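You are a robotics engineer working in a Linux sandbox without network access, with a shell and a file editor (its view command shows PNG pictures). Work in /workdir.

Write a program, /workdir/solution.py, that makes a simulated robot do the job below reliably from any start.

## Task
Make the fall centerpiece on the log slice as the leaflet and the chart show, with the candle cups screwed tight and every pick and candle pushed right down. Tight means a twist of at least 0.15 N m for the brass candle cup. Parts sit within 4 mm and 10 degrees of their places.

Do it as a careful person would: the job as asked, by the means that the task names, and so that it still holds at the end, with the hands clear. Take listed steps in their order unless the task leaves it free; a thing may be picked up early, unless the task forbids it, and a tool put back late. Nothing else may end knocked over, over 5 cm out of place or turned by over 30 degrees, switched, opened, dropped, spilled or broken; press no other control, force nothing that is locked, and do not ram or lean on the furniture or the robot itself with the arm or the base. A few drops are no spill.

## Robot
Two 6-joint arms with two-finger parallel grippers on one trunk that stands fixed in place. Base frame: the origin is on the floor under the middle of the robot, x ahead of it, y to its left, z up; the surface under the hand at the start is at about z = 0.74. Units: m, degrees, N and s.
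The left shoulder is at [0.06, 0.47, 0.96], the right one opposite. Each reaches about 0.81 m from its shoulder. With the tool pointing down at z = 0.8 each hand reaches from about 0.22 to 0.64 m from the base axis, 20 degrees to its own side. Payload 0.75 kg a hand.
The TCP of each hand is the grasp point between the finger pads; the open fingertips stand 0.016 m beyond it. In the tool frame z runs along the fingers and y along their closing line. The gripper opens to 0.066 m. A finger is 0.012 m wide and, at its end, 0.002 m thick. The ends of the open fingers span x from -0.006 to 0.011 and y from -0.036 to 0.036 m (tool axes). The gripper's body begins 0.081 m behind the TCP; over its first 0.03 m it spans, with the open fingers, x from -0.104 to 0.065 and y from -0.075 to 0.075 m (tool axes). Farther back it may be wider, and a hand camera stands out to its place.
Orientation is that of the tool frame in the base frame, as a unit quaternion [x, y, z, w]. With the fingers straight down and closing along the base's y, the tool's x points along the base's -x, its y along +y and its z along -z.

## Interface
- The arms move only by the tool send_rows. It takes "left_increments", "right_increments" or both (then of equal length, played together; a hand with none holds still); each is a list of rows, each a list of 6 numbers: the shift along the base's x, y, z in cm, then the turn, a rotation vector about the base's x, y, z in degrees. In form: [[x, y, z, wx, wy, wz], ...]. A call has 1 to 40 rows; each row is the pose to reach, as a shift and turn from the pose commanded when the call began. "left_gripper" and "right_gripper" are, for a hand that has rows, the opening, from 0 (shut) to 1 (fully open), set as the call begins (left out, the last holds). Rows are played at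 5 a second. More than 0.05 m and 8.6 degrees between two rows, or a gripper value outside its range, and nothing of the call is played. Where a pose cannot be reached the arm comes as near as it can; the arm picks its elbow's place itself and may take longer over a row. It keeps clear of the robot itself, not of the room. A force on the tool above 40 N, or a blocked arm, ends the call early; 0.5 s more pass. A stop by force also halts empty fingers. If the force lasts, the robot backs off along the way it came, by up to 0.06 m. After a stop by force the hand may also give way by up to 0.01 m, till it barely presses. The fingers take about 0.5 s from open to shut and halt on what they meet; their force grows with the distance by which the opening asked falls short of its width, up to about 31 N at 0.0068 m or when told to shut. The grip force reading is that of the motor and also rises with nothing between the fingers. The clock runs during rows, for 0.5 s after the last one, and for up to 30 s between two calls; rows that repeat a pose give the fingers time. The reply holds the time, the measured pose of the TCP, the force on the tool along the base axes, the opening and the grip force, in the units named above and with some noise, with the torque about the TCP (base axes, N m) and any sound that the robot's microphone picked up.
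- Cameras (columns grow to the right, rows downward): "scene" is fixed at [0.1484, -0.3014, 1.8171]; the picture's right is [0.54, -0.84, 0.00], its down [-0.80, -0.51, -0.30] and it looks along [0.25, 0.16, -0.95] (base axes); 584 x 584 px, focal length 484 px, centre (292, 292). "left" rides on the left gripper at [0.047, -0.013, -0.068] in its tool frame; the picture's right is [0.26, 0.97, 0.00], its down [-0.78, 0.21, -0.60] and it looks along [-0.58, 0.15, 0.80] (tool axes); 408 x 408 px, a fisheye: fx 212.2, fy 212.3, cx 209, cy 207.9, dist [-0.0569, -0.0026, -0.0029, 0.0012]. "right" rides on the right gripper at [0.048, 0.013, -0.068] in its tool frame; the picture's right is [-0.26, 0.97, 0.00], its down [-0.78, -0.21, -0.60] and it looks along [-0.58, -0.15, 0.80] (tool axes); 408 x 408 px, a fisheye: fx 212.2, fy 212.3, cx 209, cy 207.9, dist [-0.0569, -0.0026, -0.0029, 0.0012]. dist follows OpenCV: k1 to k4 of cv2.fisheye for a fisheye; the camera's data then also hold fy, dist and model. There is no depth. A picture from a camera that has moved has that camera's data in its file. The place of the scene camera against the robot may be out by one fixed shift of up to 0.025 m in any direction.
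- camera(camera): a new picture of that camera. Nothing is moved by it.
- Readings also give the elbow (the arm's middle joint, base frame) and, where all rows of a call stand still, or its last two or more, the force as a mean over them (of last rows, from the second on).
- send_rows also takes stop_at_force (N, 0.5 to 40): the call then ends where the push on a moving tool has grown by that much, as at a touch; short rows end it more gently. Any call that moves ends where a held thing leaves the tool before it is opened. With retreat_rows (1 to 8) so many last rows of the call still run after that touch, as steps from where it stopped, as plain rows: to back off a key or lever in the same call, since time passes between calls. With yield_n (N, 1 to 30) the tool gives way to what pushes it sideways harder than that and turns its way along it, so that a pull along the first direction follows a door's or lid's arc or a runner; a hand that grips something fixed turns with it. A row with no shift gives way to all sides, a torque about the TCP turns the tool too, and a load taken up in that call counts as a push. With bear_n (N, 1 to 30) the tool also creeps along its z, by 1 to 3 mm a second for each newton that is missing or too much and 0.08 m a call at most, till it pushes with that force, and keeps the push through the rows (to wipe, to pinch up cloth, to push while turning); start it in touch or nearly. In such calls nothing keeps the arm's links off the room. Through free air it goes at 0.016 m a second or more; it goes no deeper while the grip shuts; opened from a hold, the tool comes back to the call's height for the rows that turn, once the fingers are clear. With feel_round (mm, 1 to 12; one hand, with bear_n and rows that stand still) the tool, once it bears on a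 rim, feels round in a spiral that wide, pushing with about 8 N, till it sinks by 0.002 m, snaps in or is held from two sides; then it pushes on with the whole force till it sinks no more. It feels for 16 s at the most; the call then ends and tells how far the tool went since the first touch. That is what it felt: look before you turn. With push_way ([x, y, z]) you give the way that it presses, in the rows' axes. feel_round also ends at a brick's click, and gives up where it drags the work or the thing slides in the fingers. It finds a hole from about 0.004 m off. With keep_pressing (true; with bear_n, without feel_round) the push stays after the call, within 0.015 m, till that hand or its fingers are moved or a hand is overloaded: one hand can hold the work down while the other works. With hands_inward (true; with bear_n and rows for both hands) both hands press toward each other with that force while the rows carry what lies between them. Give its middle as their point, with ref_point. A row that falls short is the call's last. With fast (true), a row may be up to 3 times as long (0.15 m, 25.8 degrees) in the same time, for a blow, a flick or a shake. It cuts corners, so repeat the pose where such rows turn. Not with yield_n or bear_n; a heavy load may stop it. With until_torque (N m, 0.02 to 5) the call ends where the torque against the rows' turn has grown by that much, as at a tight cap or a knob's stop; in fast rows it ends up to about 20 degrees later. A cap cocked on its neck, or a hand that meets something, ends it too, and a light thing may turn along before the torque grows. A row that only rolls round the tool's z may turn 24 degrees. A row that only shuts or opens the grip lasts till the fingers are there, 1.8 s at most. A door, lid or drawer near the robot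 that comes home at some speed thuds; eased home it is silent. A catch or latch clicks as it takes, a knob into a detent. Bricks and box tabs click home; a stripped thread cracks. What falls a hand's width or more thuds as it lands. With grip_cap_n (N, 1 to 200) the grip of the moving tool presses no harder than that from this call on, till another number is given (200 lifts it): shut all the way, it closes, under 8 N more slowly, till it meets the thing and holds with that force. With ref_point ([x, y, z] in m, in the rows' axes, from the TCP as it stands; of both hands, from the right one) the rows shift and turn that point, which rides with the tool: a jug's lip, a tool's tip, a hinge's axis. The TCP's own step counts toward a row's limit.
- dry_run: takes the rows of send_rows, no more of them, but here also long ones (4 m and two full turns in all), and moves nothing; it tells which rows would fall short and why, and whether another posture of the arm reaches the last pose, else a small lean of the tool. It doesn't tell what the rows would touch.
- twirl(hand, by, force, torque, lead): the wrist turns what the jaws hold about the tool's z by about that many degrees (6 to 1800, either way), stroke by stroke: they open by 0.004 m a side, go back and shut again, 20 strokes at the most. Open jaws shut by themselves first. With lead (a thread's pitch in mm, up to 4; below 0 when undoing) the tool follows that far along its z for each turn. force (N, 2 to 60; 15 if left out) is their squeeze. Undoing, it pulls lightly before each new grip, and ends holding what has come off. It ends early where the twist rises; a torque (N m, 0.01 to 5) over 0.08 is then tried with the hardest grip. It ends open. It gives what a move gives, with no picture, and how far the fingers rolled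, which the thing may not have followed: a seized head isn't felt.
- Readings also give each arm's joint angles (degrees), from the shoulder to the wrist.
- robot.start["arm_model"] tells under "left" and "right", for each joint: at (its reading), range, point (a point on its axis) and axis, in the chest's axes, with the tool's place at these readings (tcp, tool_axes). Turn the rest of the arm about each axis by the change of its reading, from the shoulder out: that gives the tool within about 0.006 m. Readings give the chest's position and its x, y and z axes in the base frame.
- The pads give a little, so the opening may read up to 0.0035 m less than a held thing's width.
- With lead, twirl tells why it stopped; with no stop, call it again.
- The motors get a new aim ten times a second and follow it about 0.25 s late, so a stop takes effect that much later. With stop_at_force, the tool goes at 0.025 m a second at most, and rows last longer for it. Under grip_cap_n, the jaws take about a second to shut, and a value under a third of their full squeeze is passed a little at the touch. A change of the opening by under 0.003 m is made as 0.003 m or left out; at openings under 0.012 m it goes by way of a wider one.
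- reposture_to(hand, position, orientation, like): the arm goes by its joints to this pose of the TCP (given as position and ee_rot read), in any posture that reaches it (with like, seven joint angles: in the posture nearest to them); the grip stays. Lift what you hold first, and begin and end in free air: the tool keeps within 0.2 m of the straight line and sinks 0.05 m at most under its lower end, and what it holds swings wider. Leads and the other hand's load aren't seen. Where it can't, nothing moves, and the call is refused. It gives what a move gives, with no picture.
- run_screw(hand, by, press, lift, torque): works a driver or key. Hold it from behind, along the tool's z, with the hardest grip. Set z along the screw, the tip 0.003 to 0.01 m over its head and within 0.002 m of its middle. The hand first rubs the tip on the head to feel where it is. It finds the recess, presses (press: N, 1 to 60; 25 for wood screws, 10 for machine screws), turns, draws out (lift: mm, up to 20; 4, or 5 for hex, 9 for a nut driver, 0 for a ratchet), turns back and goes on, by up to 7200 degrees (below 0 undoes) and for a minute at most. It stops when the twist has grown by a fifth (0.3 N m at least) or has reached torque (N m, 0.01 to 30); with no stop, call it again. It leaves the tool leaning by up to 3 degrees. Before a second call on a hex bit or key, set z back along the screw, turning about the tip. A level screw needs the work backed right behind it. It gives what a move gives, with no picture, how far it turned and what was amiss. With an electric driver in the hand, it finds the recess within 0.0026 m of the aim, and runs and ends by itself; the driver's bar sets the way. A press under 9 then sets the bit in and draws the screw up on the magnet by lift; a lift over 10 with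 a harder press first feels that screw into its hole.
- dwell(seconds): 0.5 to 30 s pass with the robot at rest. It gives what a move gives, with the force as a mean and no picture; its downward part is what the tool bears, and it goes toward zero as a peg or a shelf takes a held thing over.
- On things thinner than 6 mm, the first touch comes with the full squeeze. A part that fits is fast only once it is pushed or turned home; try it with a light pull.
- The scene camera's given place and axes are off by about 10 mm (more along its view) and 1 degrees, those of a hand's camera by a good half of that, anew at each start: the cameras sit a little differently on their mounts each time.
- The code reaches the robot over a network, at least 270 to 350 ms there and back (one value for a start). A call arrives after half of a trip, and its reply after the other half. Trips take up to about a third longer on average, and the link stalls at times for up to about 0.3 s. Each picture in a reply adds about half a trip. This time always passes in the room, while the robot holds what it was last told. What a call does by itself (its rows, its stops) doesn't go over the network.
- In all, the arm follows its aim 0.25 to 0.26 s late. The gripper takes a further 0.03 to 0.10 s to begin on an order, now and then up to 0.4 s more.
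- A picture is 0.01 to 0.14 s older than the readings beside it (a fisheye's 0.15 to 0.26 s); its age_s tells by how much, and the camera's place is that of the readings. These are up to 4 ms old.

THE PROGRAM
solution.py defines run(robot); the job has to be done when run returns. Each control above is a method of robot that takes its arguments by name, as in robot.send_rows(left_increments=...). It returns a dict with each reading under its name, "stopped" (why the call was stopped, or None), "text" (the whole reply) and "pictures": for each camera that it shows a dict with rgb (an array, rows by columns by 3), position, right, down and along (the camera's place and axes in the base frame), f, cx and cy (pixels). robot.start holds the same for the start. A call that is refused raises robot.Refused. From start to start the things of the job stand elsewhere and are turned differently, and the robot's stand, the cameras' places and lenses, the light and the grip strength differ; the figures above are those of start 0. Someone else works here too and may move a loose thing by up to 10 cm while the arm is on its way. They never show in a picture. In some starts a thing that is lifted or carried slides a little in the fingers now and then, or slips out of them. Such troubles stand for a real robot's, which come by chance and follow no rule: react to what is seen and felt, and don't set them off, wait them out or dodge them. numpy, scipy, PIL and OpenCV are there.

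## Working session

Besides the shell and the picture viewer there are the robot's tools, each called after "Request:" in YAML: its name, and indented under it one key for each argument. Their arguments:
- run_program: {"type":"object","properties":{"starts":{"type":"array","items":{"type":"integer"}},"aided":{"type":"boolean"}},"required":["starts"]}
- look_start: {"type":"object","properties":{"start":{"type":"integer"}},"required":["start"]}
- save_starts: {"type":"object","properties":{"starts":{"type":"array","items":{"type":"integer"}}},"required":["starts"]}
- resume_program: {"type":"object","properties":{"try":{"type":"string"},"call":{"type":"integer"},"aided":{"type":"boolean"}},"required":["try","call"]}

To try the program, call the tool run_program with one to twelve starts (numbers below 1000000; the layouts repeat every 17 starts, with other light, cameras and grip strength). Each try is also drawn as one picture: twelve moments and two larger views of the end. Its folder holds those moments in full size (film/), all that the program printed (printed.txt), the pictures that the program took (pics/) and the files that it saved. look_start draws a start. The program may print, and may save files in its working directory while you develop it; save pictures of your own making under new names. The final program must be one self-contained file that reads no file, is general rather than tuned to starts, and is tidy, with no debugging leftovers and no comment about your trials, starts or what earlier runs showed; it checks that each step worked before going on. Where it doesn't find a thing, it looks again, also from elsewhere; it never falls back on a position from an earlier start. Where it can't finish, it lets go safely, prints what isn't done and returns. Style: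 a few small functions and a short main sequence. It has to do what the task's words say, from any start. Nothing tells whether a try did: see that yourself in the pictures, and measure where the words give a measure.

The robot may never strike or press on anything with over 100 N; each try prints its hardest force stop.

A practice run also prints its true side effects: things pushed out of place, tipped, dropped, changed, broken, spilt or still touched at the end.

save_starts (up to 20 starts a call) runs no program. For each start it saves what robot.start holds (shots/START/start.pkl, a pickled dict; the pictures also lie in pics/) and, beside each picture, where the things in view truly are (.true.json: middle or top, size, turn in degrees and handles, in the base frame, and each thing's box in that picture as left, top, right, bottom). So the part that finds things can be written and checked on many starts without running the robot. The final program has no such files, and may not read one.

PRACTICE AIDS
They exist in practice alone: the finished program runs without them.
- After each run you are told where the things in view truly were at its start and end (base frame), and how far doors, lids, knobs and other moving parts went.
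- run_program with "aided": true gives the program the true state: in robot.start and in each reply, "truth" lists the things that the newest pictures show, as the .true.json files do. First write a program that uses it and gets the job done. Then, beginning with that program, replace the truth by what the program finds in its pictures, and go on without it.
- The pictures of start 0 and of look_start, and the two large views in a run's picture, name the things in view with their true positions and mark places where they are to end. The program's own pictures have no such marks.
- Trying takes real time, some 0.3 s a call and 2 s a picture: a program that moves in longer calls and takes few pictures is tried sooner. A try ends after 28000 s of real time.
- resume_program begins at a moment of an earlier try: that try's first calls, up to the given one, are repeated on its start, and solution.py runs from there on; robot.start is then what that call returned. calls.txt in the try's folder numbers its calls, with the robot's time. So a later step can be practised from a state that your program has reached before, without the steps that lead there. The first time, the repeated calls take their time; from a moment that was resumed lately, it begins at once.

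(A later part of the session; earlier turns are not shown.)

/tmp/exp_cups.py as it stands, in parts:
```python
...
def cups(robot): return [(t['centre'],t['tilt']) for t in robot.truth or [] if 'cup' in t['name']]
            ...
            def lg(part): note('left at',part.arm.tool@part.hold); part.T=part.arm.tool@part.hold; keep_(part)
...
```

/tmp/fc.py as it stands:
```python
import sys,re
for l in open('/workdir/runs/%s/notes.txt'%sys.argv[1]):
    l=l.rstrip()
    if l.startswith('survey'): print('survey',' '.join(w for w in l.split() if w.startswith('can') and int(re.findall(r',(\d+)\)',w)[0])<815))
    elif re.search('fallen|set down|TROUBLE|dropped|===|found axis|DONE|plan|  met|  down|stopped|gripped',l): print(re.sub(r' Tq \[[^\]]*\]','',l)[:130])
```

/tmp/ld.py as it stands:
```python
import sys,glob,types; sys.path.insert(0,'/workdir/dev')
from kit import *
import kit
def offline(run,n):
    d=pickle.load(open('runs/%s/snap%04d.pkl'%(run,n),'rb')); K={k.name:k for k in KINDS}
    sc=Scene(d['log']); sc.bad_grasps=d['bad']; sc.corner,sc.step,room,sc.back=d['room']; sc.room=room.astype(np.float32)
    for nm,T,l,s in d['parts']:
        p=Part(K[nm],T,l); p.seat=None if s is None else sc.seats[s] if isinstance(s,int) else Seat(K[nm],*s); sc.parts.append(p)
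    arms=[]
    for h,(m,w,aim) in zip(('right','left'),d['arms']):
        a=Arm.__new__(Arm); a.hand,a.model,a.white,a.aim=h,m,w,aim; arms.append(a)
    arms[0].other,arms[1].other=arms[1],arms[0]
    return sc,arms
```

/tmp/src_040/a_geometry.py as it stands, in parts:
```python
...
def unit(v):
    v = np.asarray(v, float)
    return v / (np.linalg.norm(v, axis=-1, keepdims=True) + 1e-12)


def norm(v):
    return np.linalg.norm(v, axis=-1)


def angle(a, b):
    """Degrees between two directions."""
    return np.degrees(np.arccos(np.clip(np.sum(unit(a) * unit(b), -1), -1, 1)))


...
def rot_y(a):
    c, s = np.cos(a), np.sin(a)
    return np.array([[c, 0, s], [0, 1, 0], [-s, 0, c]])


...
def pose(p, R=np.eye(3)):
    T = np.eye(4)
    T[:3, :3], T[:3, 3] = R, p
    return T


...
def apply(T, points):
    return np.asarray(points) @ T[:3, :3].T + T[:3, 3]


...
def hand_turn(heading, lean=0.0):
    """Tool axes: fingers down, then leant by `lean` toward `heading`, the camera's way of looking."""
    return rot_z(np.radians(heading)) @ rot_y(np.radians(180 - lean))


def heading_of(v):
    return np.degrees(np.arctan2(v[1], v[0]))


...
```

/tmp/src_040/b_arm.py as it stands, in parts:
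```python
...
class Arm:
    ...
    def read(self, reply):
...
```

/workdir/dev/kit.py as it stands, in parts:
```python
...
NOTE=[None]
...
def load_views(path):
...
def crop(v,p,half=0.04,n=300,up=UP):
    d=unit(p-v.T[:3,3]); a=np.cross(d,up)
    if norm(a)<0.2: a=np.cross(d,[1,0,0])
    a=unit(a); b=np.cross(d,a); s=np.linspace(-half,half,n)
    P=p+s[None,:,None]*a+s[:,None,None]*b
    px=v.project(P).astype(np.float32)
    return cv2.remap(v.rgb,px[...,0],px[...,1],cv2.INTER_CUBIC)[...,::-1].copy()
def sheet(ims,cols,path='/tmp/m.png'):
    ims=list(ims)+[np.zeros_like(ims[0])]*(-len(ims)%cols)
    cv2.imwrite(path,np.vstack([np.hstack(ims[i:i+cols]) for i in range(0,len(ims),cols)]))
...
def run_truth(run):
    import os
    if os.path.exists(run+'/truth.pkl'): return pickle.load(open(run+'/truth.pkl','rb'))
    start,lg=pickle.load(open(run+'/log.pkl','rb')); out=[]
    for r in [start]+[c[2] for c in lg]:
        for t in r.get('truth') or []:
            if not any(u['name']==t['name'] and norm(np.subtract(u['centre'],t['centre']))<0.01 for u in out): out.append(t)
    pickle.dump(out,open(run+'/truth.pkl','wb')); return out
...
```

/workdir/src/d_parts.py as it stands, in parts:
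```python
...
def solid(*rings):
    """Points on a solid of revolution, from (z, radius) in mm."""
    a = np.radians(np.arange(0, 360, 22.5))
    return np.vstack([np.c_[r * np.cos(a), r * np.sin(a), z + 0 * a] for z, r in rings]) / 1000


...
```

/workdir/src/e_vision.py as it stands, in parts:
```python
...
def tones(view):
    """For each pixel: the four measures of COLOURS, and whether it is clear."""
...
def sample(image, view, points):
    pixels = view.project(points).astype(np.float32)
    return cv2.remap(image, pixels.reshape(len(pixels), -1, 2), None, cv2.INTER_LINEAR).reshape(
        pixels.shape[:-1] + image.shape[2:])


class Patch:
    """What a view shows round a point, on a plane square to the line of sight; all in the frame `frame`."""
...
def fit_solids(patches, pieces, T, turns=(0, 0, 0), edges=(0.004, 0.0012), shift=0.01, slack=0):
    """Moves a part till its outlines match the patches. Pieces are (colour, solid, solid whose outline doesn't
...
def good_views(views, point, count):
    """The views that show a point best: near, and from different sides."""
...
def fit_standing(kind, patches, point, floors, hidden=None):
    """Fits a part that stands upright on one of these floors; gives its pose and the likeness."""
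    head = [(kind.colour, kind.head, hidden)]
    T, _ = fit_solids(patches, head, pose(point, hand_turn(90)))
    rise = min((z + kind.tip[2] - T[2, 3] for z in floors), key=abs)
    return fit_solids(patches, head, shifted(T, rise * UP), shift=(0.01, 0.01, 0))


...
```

```bash
cd /workdir; for s in 126 133 146 131; do echo "#### $s"; python3 /tmp/fc.py 041_start$s | grep -v -e stroke -e 'torque grew' -e 'not to be seen' | uniq | awk '/^survey/{if($0==last)next; last=$0} {print}' | head -34 | cut -c1-112; done
```

```text
#### 126
  gripped p [328.  284.1 761.4] tilt 0.3 F [-1.   0.5  8. ] w 0.0269 33.1
dropped [0.36 0.01 1.  ]
  gripped p [ 306.2 -253.5  762.4] tilt 0.4 F [ 0.4 -0.9  3.5] w 0.0271 32.9
dropped [ 0.32 -0.19  0.93]
fallen right 34.272108195866394 179.99988540334746 -0.8480480961564261
  gripped p [ 281.8 -171.1  758.5] tilt 31.9 F [-3.4 -2.5  6. ] w 0.0274 12.5
set down True 145.54921385143743 145.54921385143743 [ 0.3387 -0.4134  0.76  ] [ 0.0016  0.8491 -0.5282]
  down p [ 339.9 -413.7  779.3] tilt 58.3 F [-3.   2.   9.2] w 0.0271 12.5
survey can:78(331,-414,763)t0
found axis [ 0.  0. -1.]
fallen right 34.272108195866394 179.99988540334746 -0.8480480961564261
  gripped p [ 333.3 -416.5  759.5] tilt 32.2 F [-2.  -0.8  6.5] w 0.0407 12.3
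   [134 stopped: stopped in row 3 (right hand): the held thing left the tool; the commanded pose is now the meas
  lifted p [ 331.3 -416.3  768.3] tilt 32.7 F [ 2.2  0.  -0.4] w 0.0283 10.5 stopped in row 3 (right hand): the 
TROUBLE the candle cup did not come up with the hand
=== RECOVERY
survey can:79(347,-400,750)t95
fallen right 12.143729039846006 95.48236576023591 0.5950701660581073
  met p [ 350.1 -401.3  758.7] tilt 42.2 F [-9.3  2.  21.2] w 0.0476 2.5
TROUBLE the fingers met something beside the candle cup
survey can:78(356,-409,752)t85
fallen right 6.814141945949832 85.13651083022762 0.5999105170412743
  gripped p [ 357.1 -406.6  759.3] tilt 32.1 F [-4.3 -1.6 14.7] w 0.0269 13.1
TROUBLE a candle cup has to be stood up
set down False 55.9002837047944 55.9002837047944 [ 0.3385 -0.4132  0.7634] [-0.8012  0.001  -0.5984]
  down p [ 337.8 -413.7  767.4] tilt 53.5 F [-7.  -2.2  7.8] w 0.0269 12.5
survey can:84(335,-414,763)t0
plan candle cup right  [ 5. inf]
  gripped p [ 334.6 -415.3  762.3] tilt 25.0 F [-1.8  0.6  1.6] w 0.0267 33.3
  DONE candle cup [470.  35. 795.] None
survey can*:84(470,35,795)t0
survey can*:84(471,35,795)t0
survey can*:84(470,35,795)t0
survey can*:84(471,35,795)t0
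#### 133
  gripped p [323.2 140.8 762.8] tilt 0.3 F [ 1.  -0.5  4.1] w 0.0267 30.9
dropped [0.35 0.05 0.96]
  gripped p [ 341.1 -389.2  762.4] tilt 6.8 F [ 0.3 -0.4  3.5] w 0.0273 31.3
dropped [ 0.35 -0.2   0.95]
fallen right 34.272108195866394 179.99988540334746 -0.8480480961564261
  gripped p [ 326.8 -263.   758.2] tilt 32.0 F [-1.7 -0.9 -0.2] w 0.027 14.0
set down True 146.15046075350858 146.15046075350858 [ 0.3656 -0.55    0.76  ] [ 0.0008 -0.8496 -0.5274]
  down p [ 366.9 -549.3  776.1] tilt 57.9 F [-2.4 -0.3  4.4] w 0.027 13.3
survey can:79(344,-532,750)t91
found axis [ 0.079  -0.9965  0.0262]
fallen right 7.257569018103555 88.49797783922023 0.5519664156038724
  gripped p [ 344.2 -544.1  757.8] tilt 32.6 F [-4.2 -0.6 11.6] w 0.027 14.8
set down False 97.90205730065871 97.90205730065871 [ 0.3656 -0.5503  0.7642] [-0.8347  0.0081 -0.5506]
  down p [ 366.  -550.4  782.1] tilt 56.8 F [-3.5  1.9  4.3] w 0.027 15.4
survey can:72(362,-550,750)t179
found axis [-0. -0.  1.]
=== RECOVERY
survey can:70(362,-550,750)t179
fallen right 34.272108195866394 179.99988540334746 -0.8480480961564261
  gripped p [ 362.9 -549.4  758.4] tilt 31.8 F [-1.4  0.8  2. ] w 0.0278 13.3
TROUBLE a candle cup has to be stood up
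set down True 150.91880649266596 150.91880649266596 [ 0.3659 -0.5496  0.76  ] [ 0.0131 -0.8516 -0.5241]
  down p [ 366.3 -549.3  778.2] tilt 58.7 F [-2.2 -0.7  5.4] w 0.0278 13.1
survey can:81(366,-559,750)t83
fallen right 8.568468009278565 83.61535083080835 0.550257045769945
  met p [ 368.6 -555.8  758. ] tilt 27.0 F [-1.6  3.5 10.2] w 0.047 0.4
TROUBLE the fingers met something beside the candle cup
survey can:81(366,-559,750)t85
fallen right 9.53590097853515 85.53777939800908 0.6355692921685405
  gripped p [ 366.4 -558.   754.3] tilt 34.8 F [-3.1  0.5  6.6] w 0.0275 14.2
TROUBLE a candle cup has to be stood up
set down False 11.641876292312503 11.641876292312503 [ 0.3654 -0.55    0.7628] [-0.0002  0.7732 -0.6341]
  down p [ 366.5 -550.3  766.6] tilt 50.9 F [-2.6  1.7  4.6] w 0.0275 14.7
survey can:82(367,-551,763)t0
#### 146
  gripped p [ 399.8 -275.3  763. ] tilt 7.3 F [-0.4  0.8  2.9] w 0.0273 31.0
dropped [ 0.38 -0.14  0.95]
  gripped p [ 324.2 -298.4  761.7] tilt 0.1 F [-0.4  1.   6.1] w 0.0273 30.1
dropped [ 0.34 -0.14  0.95]
fallen left 34.272108195866394 179.99988540334746 -0.8480480961564258
  gripped p [335.2 165.6 759.1] tilt 31.5 F [-1.3  1.5  5.6] w 0.0276 13.9
set down True 155.44828307292468 155.44828307292468 [0.3938 0.3451 0.76  ] [-0.6004 -0.6093 -0.5179]
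   [55 stopped: stopped in row 12 (left hand): the force on the tool passed its limit at 46 N (the readings are 
TROUBLE the arm was stopped on its way
fallen left 1.1459665254114654e-05 0.00011459665254114654 1.0
TROUBLE the candle cup is not where it was
=== RECOVERY
survey can:79(379,-120,797)t0 can:78(416,389,750)t94
plan candle cup right  [ 2.8 16.7]
  gripped p [ 378.2 -120.2  795.4] tilt 14.2 F [ 0.  -0.1  2.7] w 0.0273 30.7 stops so far: 1, the hardest at 46
  DONE candle cup [525. -79. 795.] None
fallen left 11.604309626932933 94.11600804560727 0.6140647114752728
  met p [419.  390.5 759.2] tilt 42.2 F [-4.2  0.8 10.6] w 0.0473 0.6 stops so far: 1, the hardest at 46 N
TROUBLE the fingers met something beside the candle cup
survey can*:79(523,-80,795)t0 can:79(416,389,751)t93
fallen left 18.672843278689932 93.49339916691243 0.55203305052475
  gripped p [414.7 396.2 759. ] tilt 37.3 F [-10.8   2.5  17. ] w 0.027 14.7 stops so far: 1, the hardest at 46 
TROUBLE a candle cup has to be stood up
set down False 110.84648685161028 110.84648685161028 [0.3917 0.3687 0.7619] [-0.8353  0.0101 -0.5497]
  down p [391.9 368.6 773.6] tilt 56.5 F [-6.2  1.5  6.6] w 0.027 14.9 stops so far: 1, the hardest at 46 N
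survey can*:79(524,-80,795)t0 can:81(387,369,763)t0
plan candle cup left  [ inf 13.9 15.7 20.  16.4]
  gripped p [385.2 368.2 761.5] tilt 37.4 F [-1.9  0.8  5.5] w 0.027 31.4 stops so far: 1, the hardest at 46 N
  DONE candle cup [ 459. -118.  795.] None
survey can*:79(523,-80,795)t0 can*:81(459,-117,795)t0
survey can*:79(523,-81,795)t0 can*:81(459,-118,795)t0
survey can*:79(523,-80,795)t0 can*:81(459,-117,795)t0
survey can*:79(523,-81,795)t0 can*:81(459,-118,795)t0
#### 131
  gripped p [ 357.1 -236.6  762.3] tilt 0.1 F [-0.4 -0.2  7.3] w 0.0274 32.8
dropped [ 0.36 -0.08  0.97]
  gripped p [ 344.5 -349.1  762.5] tilt 0.3 F [ 0.6 -0.1  5.2] w 0.0276 33.1
dropped [ 0.35 -0.13  0.96]
fallen left 34.272108195866394 179.99988540334746 -0.8480480961564261
  gripped p [407.9 228.2 758.8] tilt 32.0 F [-0.6  0.5  4.2] w 0.0266 12.9
set down True 142.16432052938484 142.16432052938484 [0.4002 0.4401 0.76  ] [-0.5993 -0.5984 -0.5318]
   [47 stopped: stopped in row 8 (left hand): the held thing left the tool; the commanded pose is now the measur
TROUBLE the arm was stopped on its way
fallen left 1.1459665254114654e-05 0.00011459665254114654 1.0
TROUBLE the candle cup is not where it was
=== RECOVERY
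survey can:79(359,-55,797)t0
plan candle cup right  [ 4.2 10.4]
  gripped p [360.  -55.1 797. ] tilt 21.0 F [0.  3.2 7.4] w 0.0272 33.4
  DONE candle cup [531. -40. 795.] None
survey can*:79(531,-39,795)t0
```

```bash
cd /workdir; for s in 127 128; do echo "#### $s"; python3 /tmp/fc.py 041_start$s | grep -v -e stroke -e 'torque grew' -e 'not to be seen' | uniq | head -62 | cut -c1-112; done
```

```text
#### 127
  gripped p [ 356.3 -302.1  762.3] tilt 21.4 F [0.5 0.2 4.4] w 0.0273 31.9
dropped [ 0.36 -0.19  0.94]
  gripped p [346.2 156.5 761.8] tilt 0.3 F [-0.5  1.9  3.6] w 0.0273 32.2
dropped [0.35 0.09 0.94]
fallen right 34.272108195866394 179.99988540334746 -0.8480480961564261
  gripped p [ 355.5 -447.   758.4] tilt 32.1 F [-3.4 -2.   7.9] w 0.0264 15.5
set down True 144.71649870603775 144.71649870603778 [ 0.3649 -0.5433  0.76  ] [-0.0032  0.8484 -0.5294]
  down p [ 364.6 -543.   785. ] tilt 58.2 F [-3.9  2.4  6.3] w 0.0264 15.7
survey can:88(359,-193,797)t0 can:83(236,-109,751)t87 can:80(364,-548,750)t91
found axis [0.0066 0.9998 0.0179]
fallen right 8.434257952683897 88.97630258778068 0.5881198097123387
  gripped p [ 365.  -534.8  754.5] tilt 35.4 F [-1.7  0.3  1.6] w 0.0273 15.6
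set down False 13.647369464112678 15.840548551360502 [ 0.3652 -0.5433  0.7631] [ 0.5677  0.5729 -0.5912]
  down p [ 365.9 -543.4  762.7] tilt 54.6 F [-3.9  0.9  6.1] w 0.0273 15.3
survey can:88(359,-194,797)t0 can:86(366,-542,750)t179 can:80(236,-108,753)t84
found axis [-0. -0.  1.]
=== RECOVERY
survey can:88(366,-542,750)t179 can:81(358,-193,797)t0 can:80(249,-108,752)t96
plan candle cup right  [ 1.1 27.8]
  gripped p [ 358.8 -194.1  796.4] tilt 0.5 F [-0.5 -0.4  8.1] w 0.0273 31.8
  DONE candle cup [496. -93. 795.] None
fallen right 34.272108195866394 179.99988540334746 -0.8480480961564261
  gripped p [ 366.8 -542.7  758.1] tilt 31.7 F [-1.2  1.1  0.8] w 0.0276 14.9
TROUBLE a candle cup has to be stood up
set down True 146.30607802342826 146.30607802342826 [ 0.3646 -0.5435  0.76  ] [-0.0024 -0.8496 -0.5275]
  down p [ 363.8 -543.5  779.6] tilt 59.0 F [-4.3 -0.1  7.4] w 0.0273 14.0
survey can*:81(495,-92,795)t0 can:82(358,-556,750)t85 can:78(248,-109,752)t97
fallen right 8.962890307970117 85.185117713538 0.5992315641951587
  gripped p [ 357.9 -554.   757.7] tilt 32.2 F [-4.1  0.5 14.4] w 0.027 15.4
TROUBLE a candle cup has to be stood up
set down False 58.35384517665688 58.35384517665688 [ 0.3648 -0.5431  0.7635] [-0.8018  0.013  -0.5974]
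  down p [ 365.8 -543.9  769.9] tilt 53.0 F [-2.6  1.7  4.4] w 0.027 16.0
survey can*:81(495,-93,795)t0 can:86(236,-109,751)t89 can:85(365,-545,763)t0
plan candle cup right  [0.3 inf]
  gripped p [ 364.  -545.4  761.8] tilt 0.2 F [ 0.2 -0.1  3.7] w 0.0267 32.1
  DONE candle cup [ 435. -130.  795.] None
fallen right 32.000011243598415 89.40705633250896 0.010348634554500259
  gripped p [ 234.3 -109.1  756.4] tilt 0.1 F [-0.5 -1.8  8.4] w 0.0257 15.6
TROUBLE a candle cup has to be stood up
set down True 7.161555777078326 7.75639326510589 [ 0.3651 -0.5433  0.76  ] [-0.0001 -0.0125 -0.9999]
  down p [ 366.1 -543.3  755.8] tilt 0.7 F [-1.7 -0.3 14.2] w 0.0257 15.8
survey can*:81(496,-93,795)t0 can*:85(434,-130,795)t0 can:80(358,-552,763)t0
plan candle cup right  [0.5 inf]
  gripped p [ 358.4 -551.6  762.4] tilt 0.2 F [-1.6 -0.4  0.7] w 0.027 31.5
TROUBLE the candle cup does not go into its place
set down False 22.160905947461544 22.160905947461544 [ 0.3647 -0.5438  0.7616] [-0.0161 -0.5597 -0.8285]
  down p [ 365.6 -543.9  764.1] tilt 33.4 F [-2.   0.   4.9] w 0.0267 31.1
survey can*:81(496,-93,795)t0 can*:85(434,-130,795)t0 can:81(360,-559,748)t90
fallen right 36.10338559200045 90.38549541078584 -0.006728113407696618
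  gripped p [ 363.2 -550.9  755.3] tilt 0.2 F [-3.6  7.1 20.3] w 0.0257 15.2
   [2381 stopped: stopped in row 10 (right hand): the held thing left the tool; the commanded pose is now the me
  lifted p [ 360.6 -553.8  799.5] tilt 0.5 F [-0.1  1.  -1.6] w 0.0084 0.0 stopped in row 10 (right hand): the h
TROUBLE the candle cup did not come up with the hand
survey can*:81(496,-93,795)t0 can*:85(434,-130,795)t0 can:84(365,-568,763)t0
plan candle cup right  [0.1 inf]
  gripped p [ 363.9 -567.4  762.7] tilt 0.4 F [ 2.1 -0.7  4.7] w 0.0267 32.3
  DONE candle cup [433. -58. 795.] None
plan sign left  [inf 4.9]
  gripped p [569.8 226.8 806.3] tilt 15.5 F [ 1.3 -0.4  0.4] w 0.0047 32.3
  DONE sign [334. -94. 796.] ([0.333, -0.096, 0.786], 0, [0.752, 0.819])
#### 128
  gripped p [ 329.3 -347.2  763.5] tilt 7.1 F [-0.8  0.4  0.3] w 0.0 23.3
TROUBLE the candle cup did not come up with the hand
  gripped p [ 350.  -223.9  763. ] tilt 0.7 F [-1.5  0.9  2.4] w 0.0273 32.6
dropped [ 0.36 -0.1   0.96]
fallen left 34.272108195866394 179.99988540334746 -0.8480480961564261
  gripped p [405.9 217.1 758.9] tilt 31.8 F [-2.1  0.5  1.9] w 0.0271 13.2
set down True 147.1817253176228 149.18065687456289 [0.4767 0.429  0.76  ] [-0.0032 -0.8501 -0.5266]
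  down p [477.7 429.6 780.4] tilt 58.0 F [-4.2 -0.2  8. ] w 0.0271 13.2
survey can:79(478,434,752)t88 can:77(406,-337,763)t0 can:75(334,-67,758)t64
found axis [ 0.0247 -0.9993 -0.0278]
fallen left 32.000011243598415 91.59218384881143 -0.02778527407832561
  gripped p [476.7 424.8 756.1] tilt 0.1 F [-1.2  0.7  0.2] w 0.0257 12.9
set down True 7.260250830673414 7.260250830673414 [0.5017 0.4289 0.76  ] [-0.021   0.021  -0.9996]
  down p [500.9 428.5 756.1] tilt 1.5 F [-2.7 -0.6  4.3] w 0.0257 12.6
survey can:81(406,-337,763)t0 can:79(504,432,751)t96 can:77(333,-67,757)t68
found axis [ 0.7545 -0.6452  0.1199]
=== RECOVERY
survey can:81(514,423,750)t81 can:78(405,-336,763)t0 can:76(334,-67,756)t68
TROUBLE a fallen candle cup is out of reach
survey can:79(503,432,752)t95 can:79(334,-74,763)t0 can:77(405,-337,763)t0
plan candle cup right  [15.1 41.9 20.3 26.7 20.3]
  gripped p [330.7 -72.1 763.5] tilt 32.1 F [-0.9 -1.9  1.7] w 0.0319 33.0
TROUBLE the candle cup does not go into its place
set down False 6.257328520749278 6.257328520749287 [ 0.577  -0.5463  0.7611] [-0.0102  0.643  -0.7658]
  down p [ 576.5 -546.4  773. ] tilt 39.9 F [-2.2  0.5  4.3] w 0.0312 32.7 the right wrist leant on something, u
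survey can:81(505,432,749)t98 can:80(571,-547,747)t98 can:79(406,-337,763)t0
plan candle cup right  [ 5. inf]
  gripped p [ 404.1 -339.   760.8] tilt 24.9 F [-3.  -0.8  2.2] w 0.0266 33.1
  DONE candle cup [532. -24. 795.] None
fallen right 39.92744551948259 98.64605682793564 -0.15033010022908136
  met p [ 570.6 -545.6  756.4] tilt 0.5 F [-4.5  1.7  9. ] w 0.0469 1.0
TROUBLE the fingers met something beside the candle cup
survey can*:79(531,-24,795)t0 can:83(570,-549,748)t98 can:79(513,424,752)t82
fallen right 36.77545055274979 98.89180412981236 -0.15456906207762436
  met p [ 566.1 -547.1  756.4] tilt 0.5 F [-0.1 -0.7 11.3] w 0.0469 0.2
TROUBLE the fingers met something beside the candle cup
survey can*:79(531,-24,795)t0 can:80(570,-548,747)t97 can:79(513,424,752)t85
fallen right 49.27616790117995 97.31027043906677 -0.12724240659129812
  met p [ 571.3 -547.5  756.3] tilt 0.3 F [-4.5  0.  12.9] w 0.0471 0.6
TROUBLE the fingers met something beside the candle cup
survey can*:79(531,-24,795)t0 can:83(570,-548,748)t98 can:80(513,424,750)t85
fallen right 47.563288740502834 98.46709151480523 0.28456600688929823
  met p [ 565.4 -547.8  757.8] tilt 24.7 F [-4.1  0.2 10.9] w 0.0471 0.1
TROUBLE the fingers met something beside the candle cup
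survey can*:79(531,-24,795)t0 can:82(571,-549,746)t99 can:80(513,423,752)t82
fallen right 54.10572528958824 99.59482857998182 -0.16667975170491567
  met p [ 564.6 -546.   756.2] tilt 0.1 F [-6.9  1.2 10.2] w 0.0473 0.9
TROUBLE the fingers met something beside the candle cup
survey can*:79(531,-24,795)t0 can:80(513,423,752)t84 can:79(570,-548,747)t97
fallen right 57.40186328820174 97.8019342672953 -0.13574901934341516
  met p [ 570.6 -547.   756.3] tilt 0.1 F [-1.9  0.2  8.5] w 0.0469 0.1
TROUBLE the fingers met something beside the candle cup
survey can*:79(531,-24,795)t0 can:82(570,-547,748)t98 can:79(514,423,751)t81
fallen right 56.2260565881781 98.41049774556859 0.2855127785334854
  met p [ 570.  -546.6  759.1] tilt 25.2 F [-5.1 -0.3  9. ] w 0.0469 0.1
TROUBLE the fingers met something beside the candle cup
survey can*:79(531,-24,795)t0 can:80(570,-548,747)t101 can:80(503,432,751)t95
fallen right 61.650014614033665 101.30031604877412 -0.19595155340031276
  met p [ 564.6 -548.1  756.2] tilt 0.1 F [-8.   0.1  8.1] w 0.0469 0.7
TROUBLE the fingers met something beside the candle cup
survey can*:79(531,-24,795)t0 can:80(503,432,751)t95 can:79(571,-548,746)t98
fallen right 72.73667560703855 98.49971389355551 -0.14780447247787606
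```

```bash
cd /workdir; cat > /tmp/ds.py <<'E'
exec(open('/tmp/ld.py').read())
out=[]
for r in sorted(glob.glob('runs/041_*')):
    try: s,lg=pickle.load(open(r+'/log.pkl','rb'))
    except Exception: continue
    seen=[]
    for f in sorted(glob.glob(r+'/views*.pkl')):
        n=int(f[-8:-4]); cups=[]
        for nm,k,rep in lg[max(0,n-66):n]:
            if nm!='camera': continue
            for t in rep.get('truth') or []:
                if 'cup' in t['name'] and t['centre'][2]>0.7 and all(norm(np.subtract(t['centre'],c['centre']))>0.01 for c in cups): cups.append(t)
        sc,_=offline(r[5:],n)
        for p in sc.parts:
            if p.kind is CUP and not p.seat:
                mid=apply(p.T,CUP.head.mean(0))
                if any(norm(mid-m)<0.004 for m in seen) and sum(norm(mid-m)<0.004 for m in seen)>=2: continue
                seen.append(mid); t=[c for c in cups if norm(c['centre']-mid)<0.02]
                out.append((f,mid,p.axis,p.likeness,t[0] if t else None))
pickle.dump(out,open('/tmp/cupset.pkl','wb')); print(len(out),sum(o[4] is not None for o in out))
for i,(f,m,a,l,t) in enumerate(out): print(i,f[14:17],f[-8:-4],(1000*m).round(),'t%d h%d'%(angle(a,-UP),heading_of(a)),t and (t['centre'],t['tilt'],t['yaw']))
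E
python3 /tmp/ds.py | cut -c1-110
```

```text
50 0
0 122 0130 [196. 202. 756.] t179 h-90 None
1 122 0130 [ 304. -100.  782.] t105 h101 None
2 122 0130 [ 291. -554.  749.] t93 h-89 None
3 122 0203 [196. 202. 756.] t179 h-90 None
4 122 0203 [ 291. -555.  748.] t97 h-89 None
5 122 0203 [ 304. -102.  787.] t100 h98 None
6 122 0300 [ 291. -484.  756.] t179 h-90 None
7 122 0390 [ 294. -429.  750.] t84 h86 None
8 122 0467 [ 294. -428.  750.] t90 h90 None
9 122 0562 [ 291. -427.  757.] t0 h90 None
10 122 0883 [ 290. -523.  757.] t0 h90 None
11 122 1341 [364. 422. 749.] t95 h90 None
12 122 1441 [389. 400. 752.] t86 h91 None
13 122 1536 [418. 401. 757.] t0 h90 None
14 126 0122 [ 332. -414.  757.] t0 h90 None
15 126 0199 [ 352. -405.  752.] t95 h-46 None
16 126 0276 [ 352. -404.  752.] t85 h130 None
17 126 0374 [ 335. -415.  757.] t0 h90 None
18 127 0121 [ 359. -194.  791.] t0 h90 None
19 127 0121 [ 243. -110.  751.] t87 h-3 None
20 127 0121 [ 365. -542.  751.] t91 h89 None
21 127 0221 [ 359. -194.  791.] t0 h90 None
22 127 0221 [ 366. -543.  756.] t179 h-90 None
23 127 0221 [ 243. -108.  753.] t84 h-2 None
24 127 0287 [ 366. -543.  756.] t179 h-90 None
25 127 0557 [ 359. -551.  750.] t85 h89 None
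26 127 0980 [ 358. -553.  757.] t0 h90 None
27 127 2367 [ 367. -560.  748.] t90 h-4 None
28 127 2449 [ 366. -569.  757.] t0 h90 None
29 128 0122 [478. 428. 752.] t88 h-88 None
30 128 0122 [ 406. -337.  757.] t0 h90 None
31 128 0122 [335. -73. 755.] t64 h-85 None
32 128 0222 [ 406. -338.  757.] t0 h90 None
33 128 0222 [509. 428. 752.] t96 h-40 None
34 128 0222 [335. -73. 755.] t68 h-81 None
35 128 0288 [510. 428. 749.] t81 h135 None
36 128 1911 [ 577. -547.  748.] t98 h5 None
37 128 2207 [ 577. -548.  749.] t98 h12 None
38 131 0117 [359. -55. 791.] t0 h90 None
39 133 0124 [ 345. -539.  751.] t91 h-85 None
40 133 0218 [ 363. -550.  756.] t179 h-90 None
41 133 0284 [ 363. -550.  756.] t179 h-90 None
42 133 0373 [ 367. -553.  750.] t83 h88 None
43 133 0454 [ 367. -553.  750.] t85 h89 None
44 133 0550 [ 367. -552.  757.] t0 h90 None
45 133 0622 [ 463. -534.  757.] t0 h90 None
46 146 0126 [ 379. -121.  791.] t0 h90 None
47 146 0126 [422. 393. 751.] t94 h38 None
48 146 0372 [422. 393. 752.] t93 h36 None
49 146 0462 [387. 369. 757.] t0 h90 None
```

```bash
cd /workdir; cat > /tmp/ds2.py <<'E'
exec(open('/tmp/ld.py').read())
D=pickle.load(open('/tmp/cupset.pkl','rb')); ims=[]
for i in map(int,sys.argv[1:]):
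    f,m,a,l,t=D[i]; vs=good_views(load_views(f),m,16)
    d=lambda v: unit(v.T[:3,3]-m)
    sel=[max(vs,key=lambda v:d(v)[2])]+sorted(vs,key=lambda v:-d(v)@a)[:2]+sorted(vs,key=lambda v:d(v)@a)[:2]
    for k,v in enumerate(sel):
        im=crop(v,m,0.03,150); cv2.putText(im,'%s %.2f'%([str(i),'foot','foot','top','top'][k],d(v)@a),(2,12),0,0.42,(0,255,255),1); ims.append(im)
sheet(ims,10)
E
python3 /tmp/ds2.py 1 2 7 11 12 14 15 19 20 25 26 27 29 31 33 36 39 42 47 0
```

```text
(no output)
```

View /tmp/m.png

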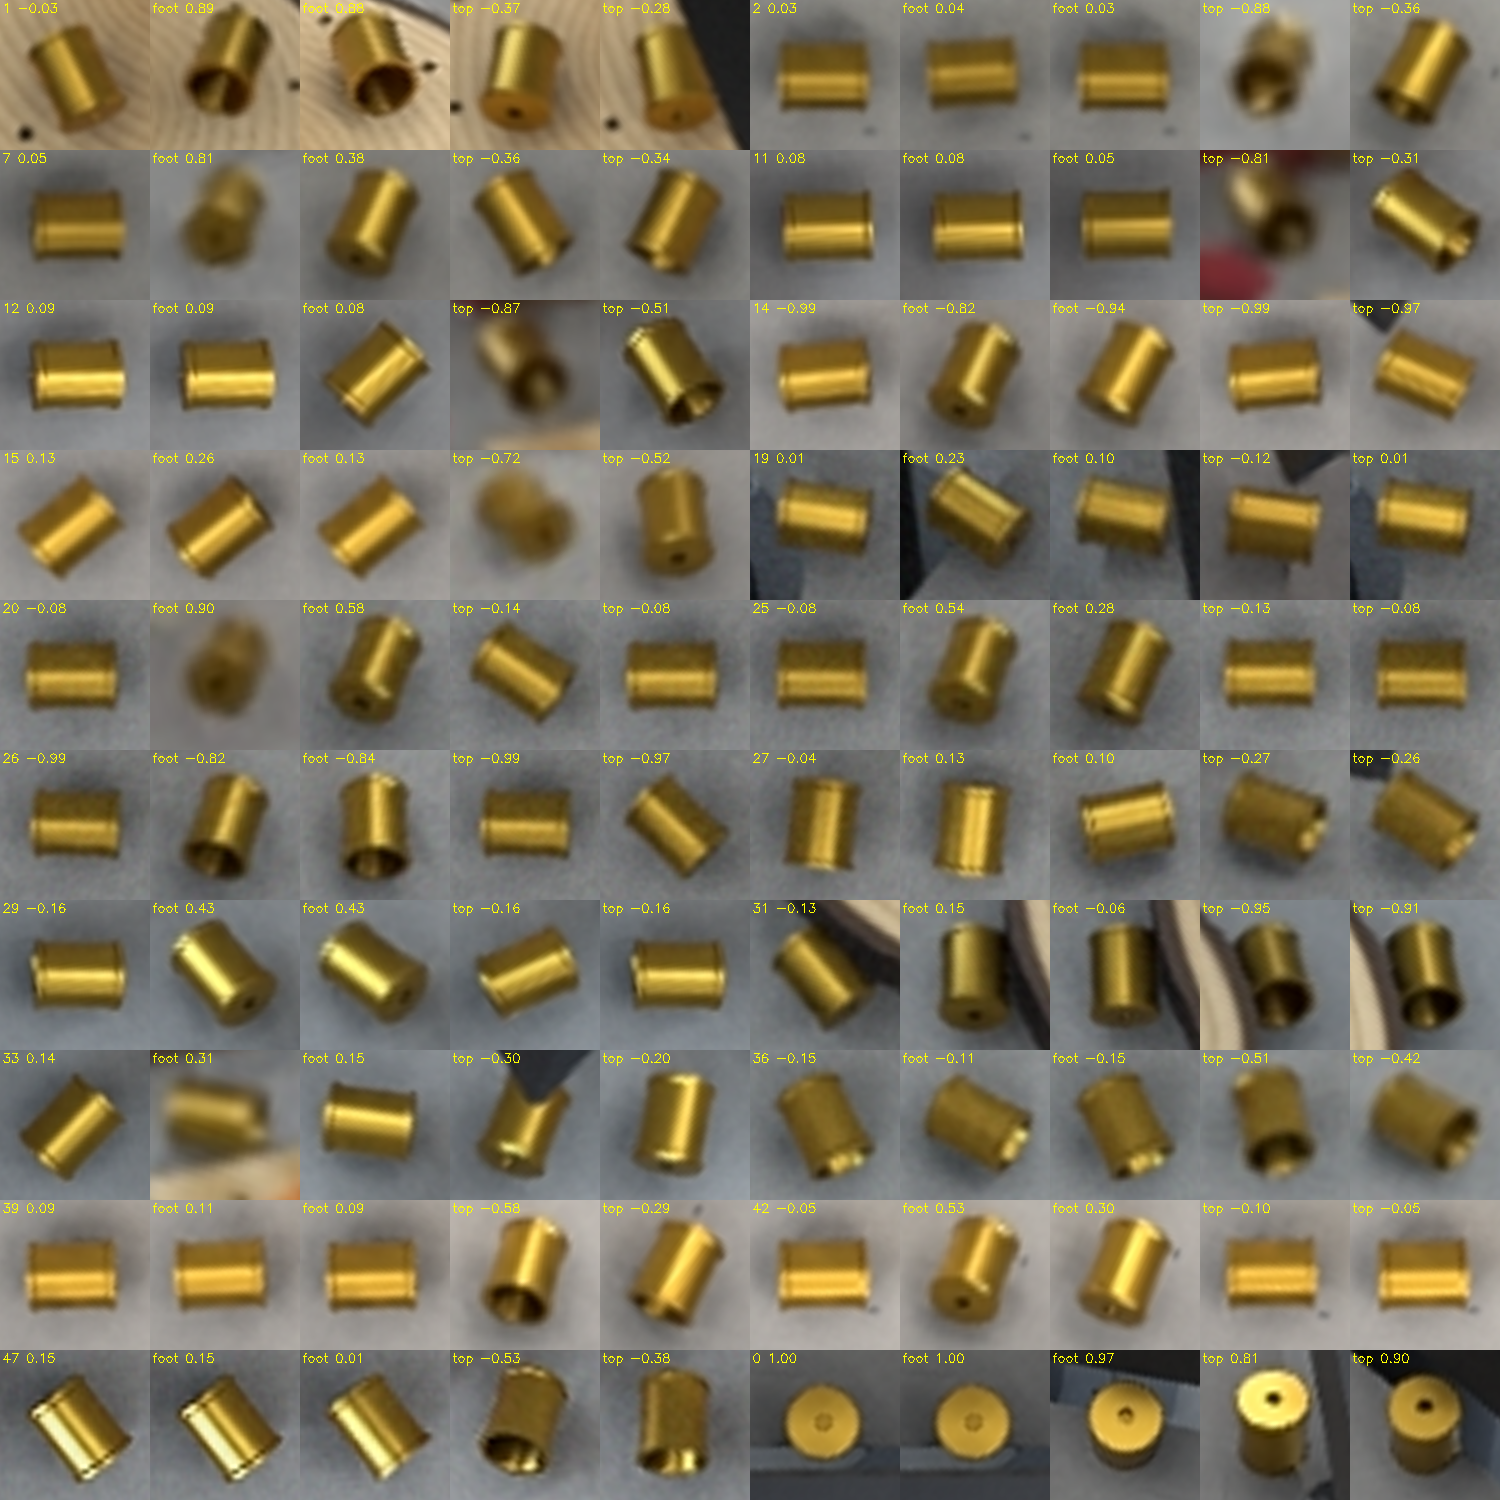

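```bash
cd /workdir; cat > /tmp/ds3.py <<'E'
exec(open('/tmp/ld.py').read())
kit.NOTE[0]=open('/dev/null','w')
D=pickle.load(open('/tmp/cupset.pkl','rb')); middle=CUP.head.mean(0)
def ends(views,T,z):
    a,b=(apply(T,solid((z,r))) for r in (1.2,7.5)); o=[]
    for v in views:
        if np.sign(z)*unit(v.T[:3,3]-T[:3,3])@T[:3,2]>0.25:
            s,f=(sample(tones(v)[0],v,p)[:,2] for p in (a,b)); o.append([1-s.min()/f.min(),np.log(f.max()/f.min())])
    return np.median(o,0).round(2) if o else None
def trial(vs,p,tag,axis):
    views=good_views(vs,p,6); patches=[Patch(v,p,0.05) for v in views]
    T,l=fit_standing(CUP,patches,p,(TABLE_Z,LOG_Z+0.002)); c=apply(T,middle)-0.002*UP
    ly=[fit_solids(patches,[(CUP.colour,CUP.head,None)],pose(c,hand_turn(h,90))@pose(-middle),(25,0,0),shift=(0,0.01,0.01)) for h in (0,60,120)]
    T2,l2=max(ly,key=lambda a:a[1])
    if l2>l:
        T=T2
    if T[:3,2]@axis<0: T=T@pose(2*middle,rot_y(np.pi))
    more=good_views(vs,p,16)
    print(tag,'S %.2f L %.2f'%(l,l2),'LY' if l2>l else '  ','top',ends(more,T,-10),'foot',ends(more,T,23))
for i,(f,m,a,l,t) in enumerate(D): trial(load_views(f),m,'%2d t%3d'%(i,angle(a,-UP)),a)
for r in sorted(glob.glob('runs/040_*'))[:10]:
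    f=sorted(glob.glob(r+'/views*.pkl'))[0]; sc,arms=offline(r[5:],int(f[-8:-4])); vs=load_views(f)
    for p in [p for p in sc.parts if p.kind is CUP][2:]: trial(vs,p.centre,r[-3:],-UP)
E
python3 /tmp/ds3.py
```

```text
 0 t179 S 0.88 L 0.74    top None foot [0.35 0.26]
 1 t105 S 0.76 L 0.83 LY top [-0.23  0.48] foot [-0.85  1.25]
 2 t 93 S 0.75 L 0.84 LY top [-0.3   0.92] foot None
 3 t179 S 0.86 L 0.72    top None foot [0.37 0.34]
 4 t 97 S 0.74 L 0.83 LY top [-0.38  1.09] foot None
 5 t100 S 0.71 L 0.82 LY top [-0.3   0.71] foot [-1.15  1.46]
 6 t179 S 0.78 L 0.63    top None foot [0.46 0.1 ]
 7 t 84 S 0.76 L 0.82 LY top [-1.46  0.92] foot [-0.03  0.73]
 8 t 90 S 0.76 L 0.82 LY top [-1.24  0.99] foot [0.   0.63]
 9 t  0 S 0.83 L 0.67    top [-0.54  0.86] foot None
10 t  0 S 0.76 L 0.66    top [-0.61  0.79] foot None
11 t 95 S 0.71 L 0.87 LY top [-1.89  1.14] foot None
12 t 86 S 0.70 L 0.85 LY top [-1.69  1.33] foot None
13 t  0 S 0.82 L 0.64    top [-0.28  0.57] foot None
14 t  0 S 0.80 L 0.82 LY top None foot [0.13 0.45]
15 t 95 S 0.79 L 0.84 LY top [0.19 0.31] foot None
16 t 85 S 0.78 L 0.83 LY top [-0.99  1.  ] foot [0.11 0.35]
17 t  0 S 0.85 L 0.67    top [-0.61  0.63] foot None
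18 t  0 S 0.84 L 0.75    top [-0.49  1.1 ] foot None
19 t 87 S 0.60 L 0.85 LY top None foot [0.06 0.26]
20 t 91 S 0.76 L 0.83 LY top None foot [0.01 0.44]
21 t  0 S 0.88 L 0.70    top [-0.6   1.22] foot None
22 t179 S 0.86 L 0.68    top None foot [0.41 0.12]
23 t 84 S 0.60 L 0.84 LY top None foot [0.04 0.18]
24 t179 S 0.88 L 0.69    top None foot [0.51 0.12]
25 t 85 S 0.79 L 0.81 LY top None foot [0.14 0.6 ]
26 t  0 S 0.80 L 0.83 LY top None foot [-1.29  1.07]
27 t 90 S 0.71 L 0.86 LY top [-0.75  0.73] foot None
28 t  0 S 0.84 L 0.67    top [-0.87  0.82] foot None
29 t 88 S 0.69 L 0.82 LY top None foot [0.09 0.3 ]
30 t  0 S 0.77 L 0.63    top [-0.42  0.85] foot None
31 t 64 S 0.74 L 0.77 LY top [-2.24  2.05] foot [0.01 0.51]
32 t  0 S 0.81 L 0.64    top [-0.63  0.77] foot None
33 t 96 S 0.72 L 0.84 LY top [-0.08  0.77] foot [-0.13  0.25]
34 t 68 S 0.75 L 0.78 LY top [-1.97  1.77] foot [-0.03  0.53]
35 t 81 S 0.70 L 0.84 LY top None foot [-0.06  0.73]
36 t 98 S 0.74 L 0.82 LY top [-0.98  0.98] foot None
37 t 98 S 0.75 L 0.85 LY top [-0.44  1.03] foot None
38 t  0 S 0.79 L 0.72    top [-0.14  1.13] foot None
39 t 91 S 0.78 L 0.84 LY top [-1.26  0.91] foot None
40 t179 S 0.72 L 0.59    top None foot [0.42 0.08]
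41 t179 S 0.70 L 0.58    top None foot [0.48 0.09]
42 t 83 S 0.79 L 0.84 LY top None foot [0.18 0.3 ]
43 t 85 S 0.77 L 0.85 LY top None foot [0.16 0.28]
44 t  0 S 0.82 L 0.69    top [-0.41  0.73] foot None
45 t  0 S 0.84 L 0.67    top [-0.43  0.59] foot None
46 t  0 S 0.79 L 0.70    top [-0.34  1.29] foot None
47 t 94 S 0.75 L 0.82 LY top [-1.88  1.83] foot None
48 t 93 S 0.75 L 0.84 LY top [-1.68  1.71] foot None
49 t  0 S 0.81 L 0.64    top [-0.43  0.56] foot None
122 S 0.81 L 0.68    top [-0.33  0.74] foot None
125 S 0.78 L 0.66    top [-0.75  0.82] foot None
126 S 0.80 L 0.65    top [-0.33  0.42] foot None
127 S 0.79 L 0.66    top [-0.64  0.81] foot None
128 S 0.81 L 0.64    top [-0.37  0.8 ] foot None
131 S 0.79 L 0.65    top [-0.53  0.84] foot None
132 S 0.78 L 0.63    top [-0.34  0.9 ] foot None
133 S 0.80 L 0.66    top [-0.57  0.94] foot None
134 S 0.77 L 0.67    top [-0.31  1.01] foot None
146 S 0.84 L 0.69    top [-0.45  0.91] foot None
```

```bash
cd /workdir && ls && wc -l src/*.py && diff -rq src /tmp/src_040
```

```text
bad.py
build.py
cnotes.py
dev
mont.py
pics
runs
shots
shownotes.py
solution.py
src
start0
  192 src/a_geometry.py
  178 src/b_arm.py
  178 src/c_log.py
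   82 src/d_parts.py
  223 src/e_vision.py
   88 src/f_survey.py
  229 src/g_plan.py
  192 src/h_handle.py
   84 src/i_regrip.py
  176 src/j_insert.py
  113 src/k_main.py
 1735 total
Files src/d_parts.py and /tmp/src_040/d_parts.py differ
Files src/e_vision.py and /tmp/src_040/e_vision.py differ
Files src/g_plan.py and /tmp/src_040/g_plan.py differ
Files src/h_handle.py and /tmp/src_040/h_handle.py differ
Files src/k_main.py and /tmp/src_040/k_main.py differ
```

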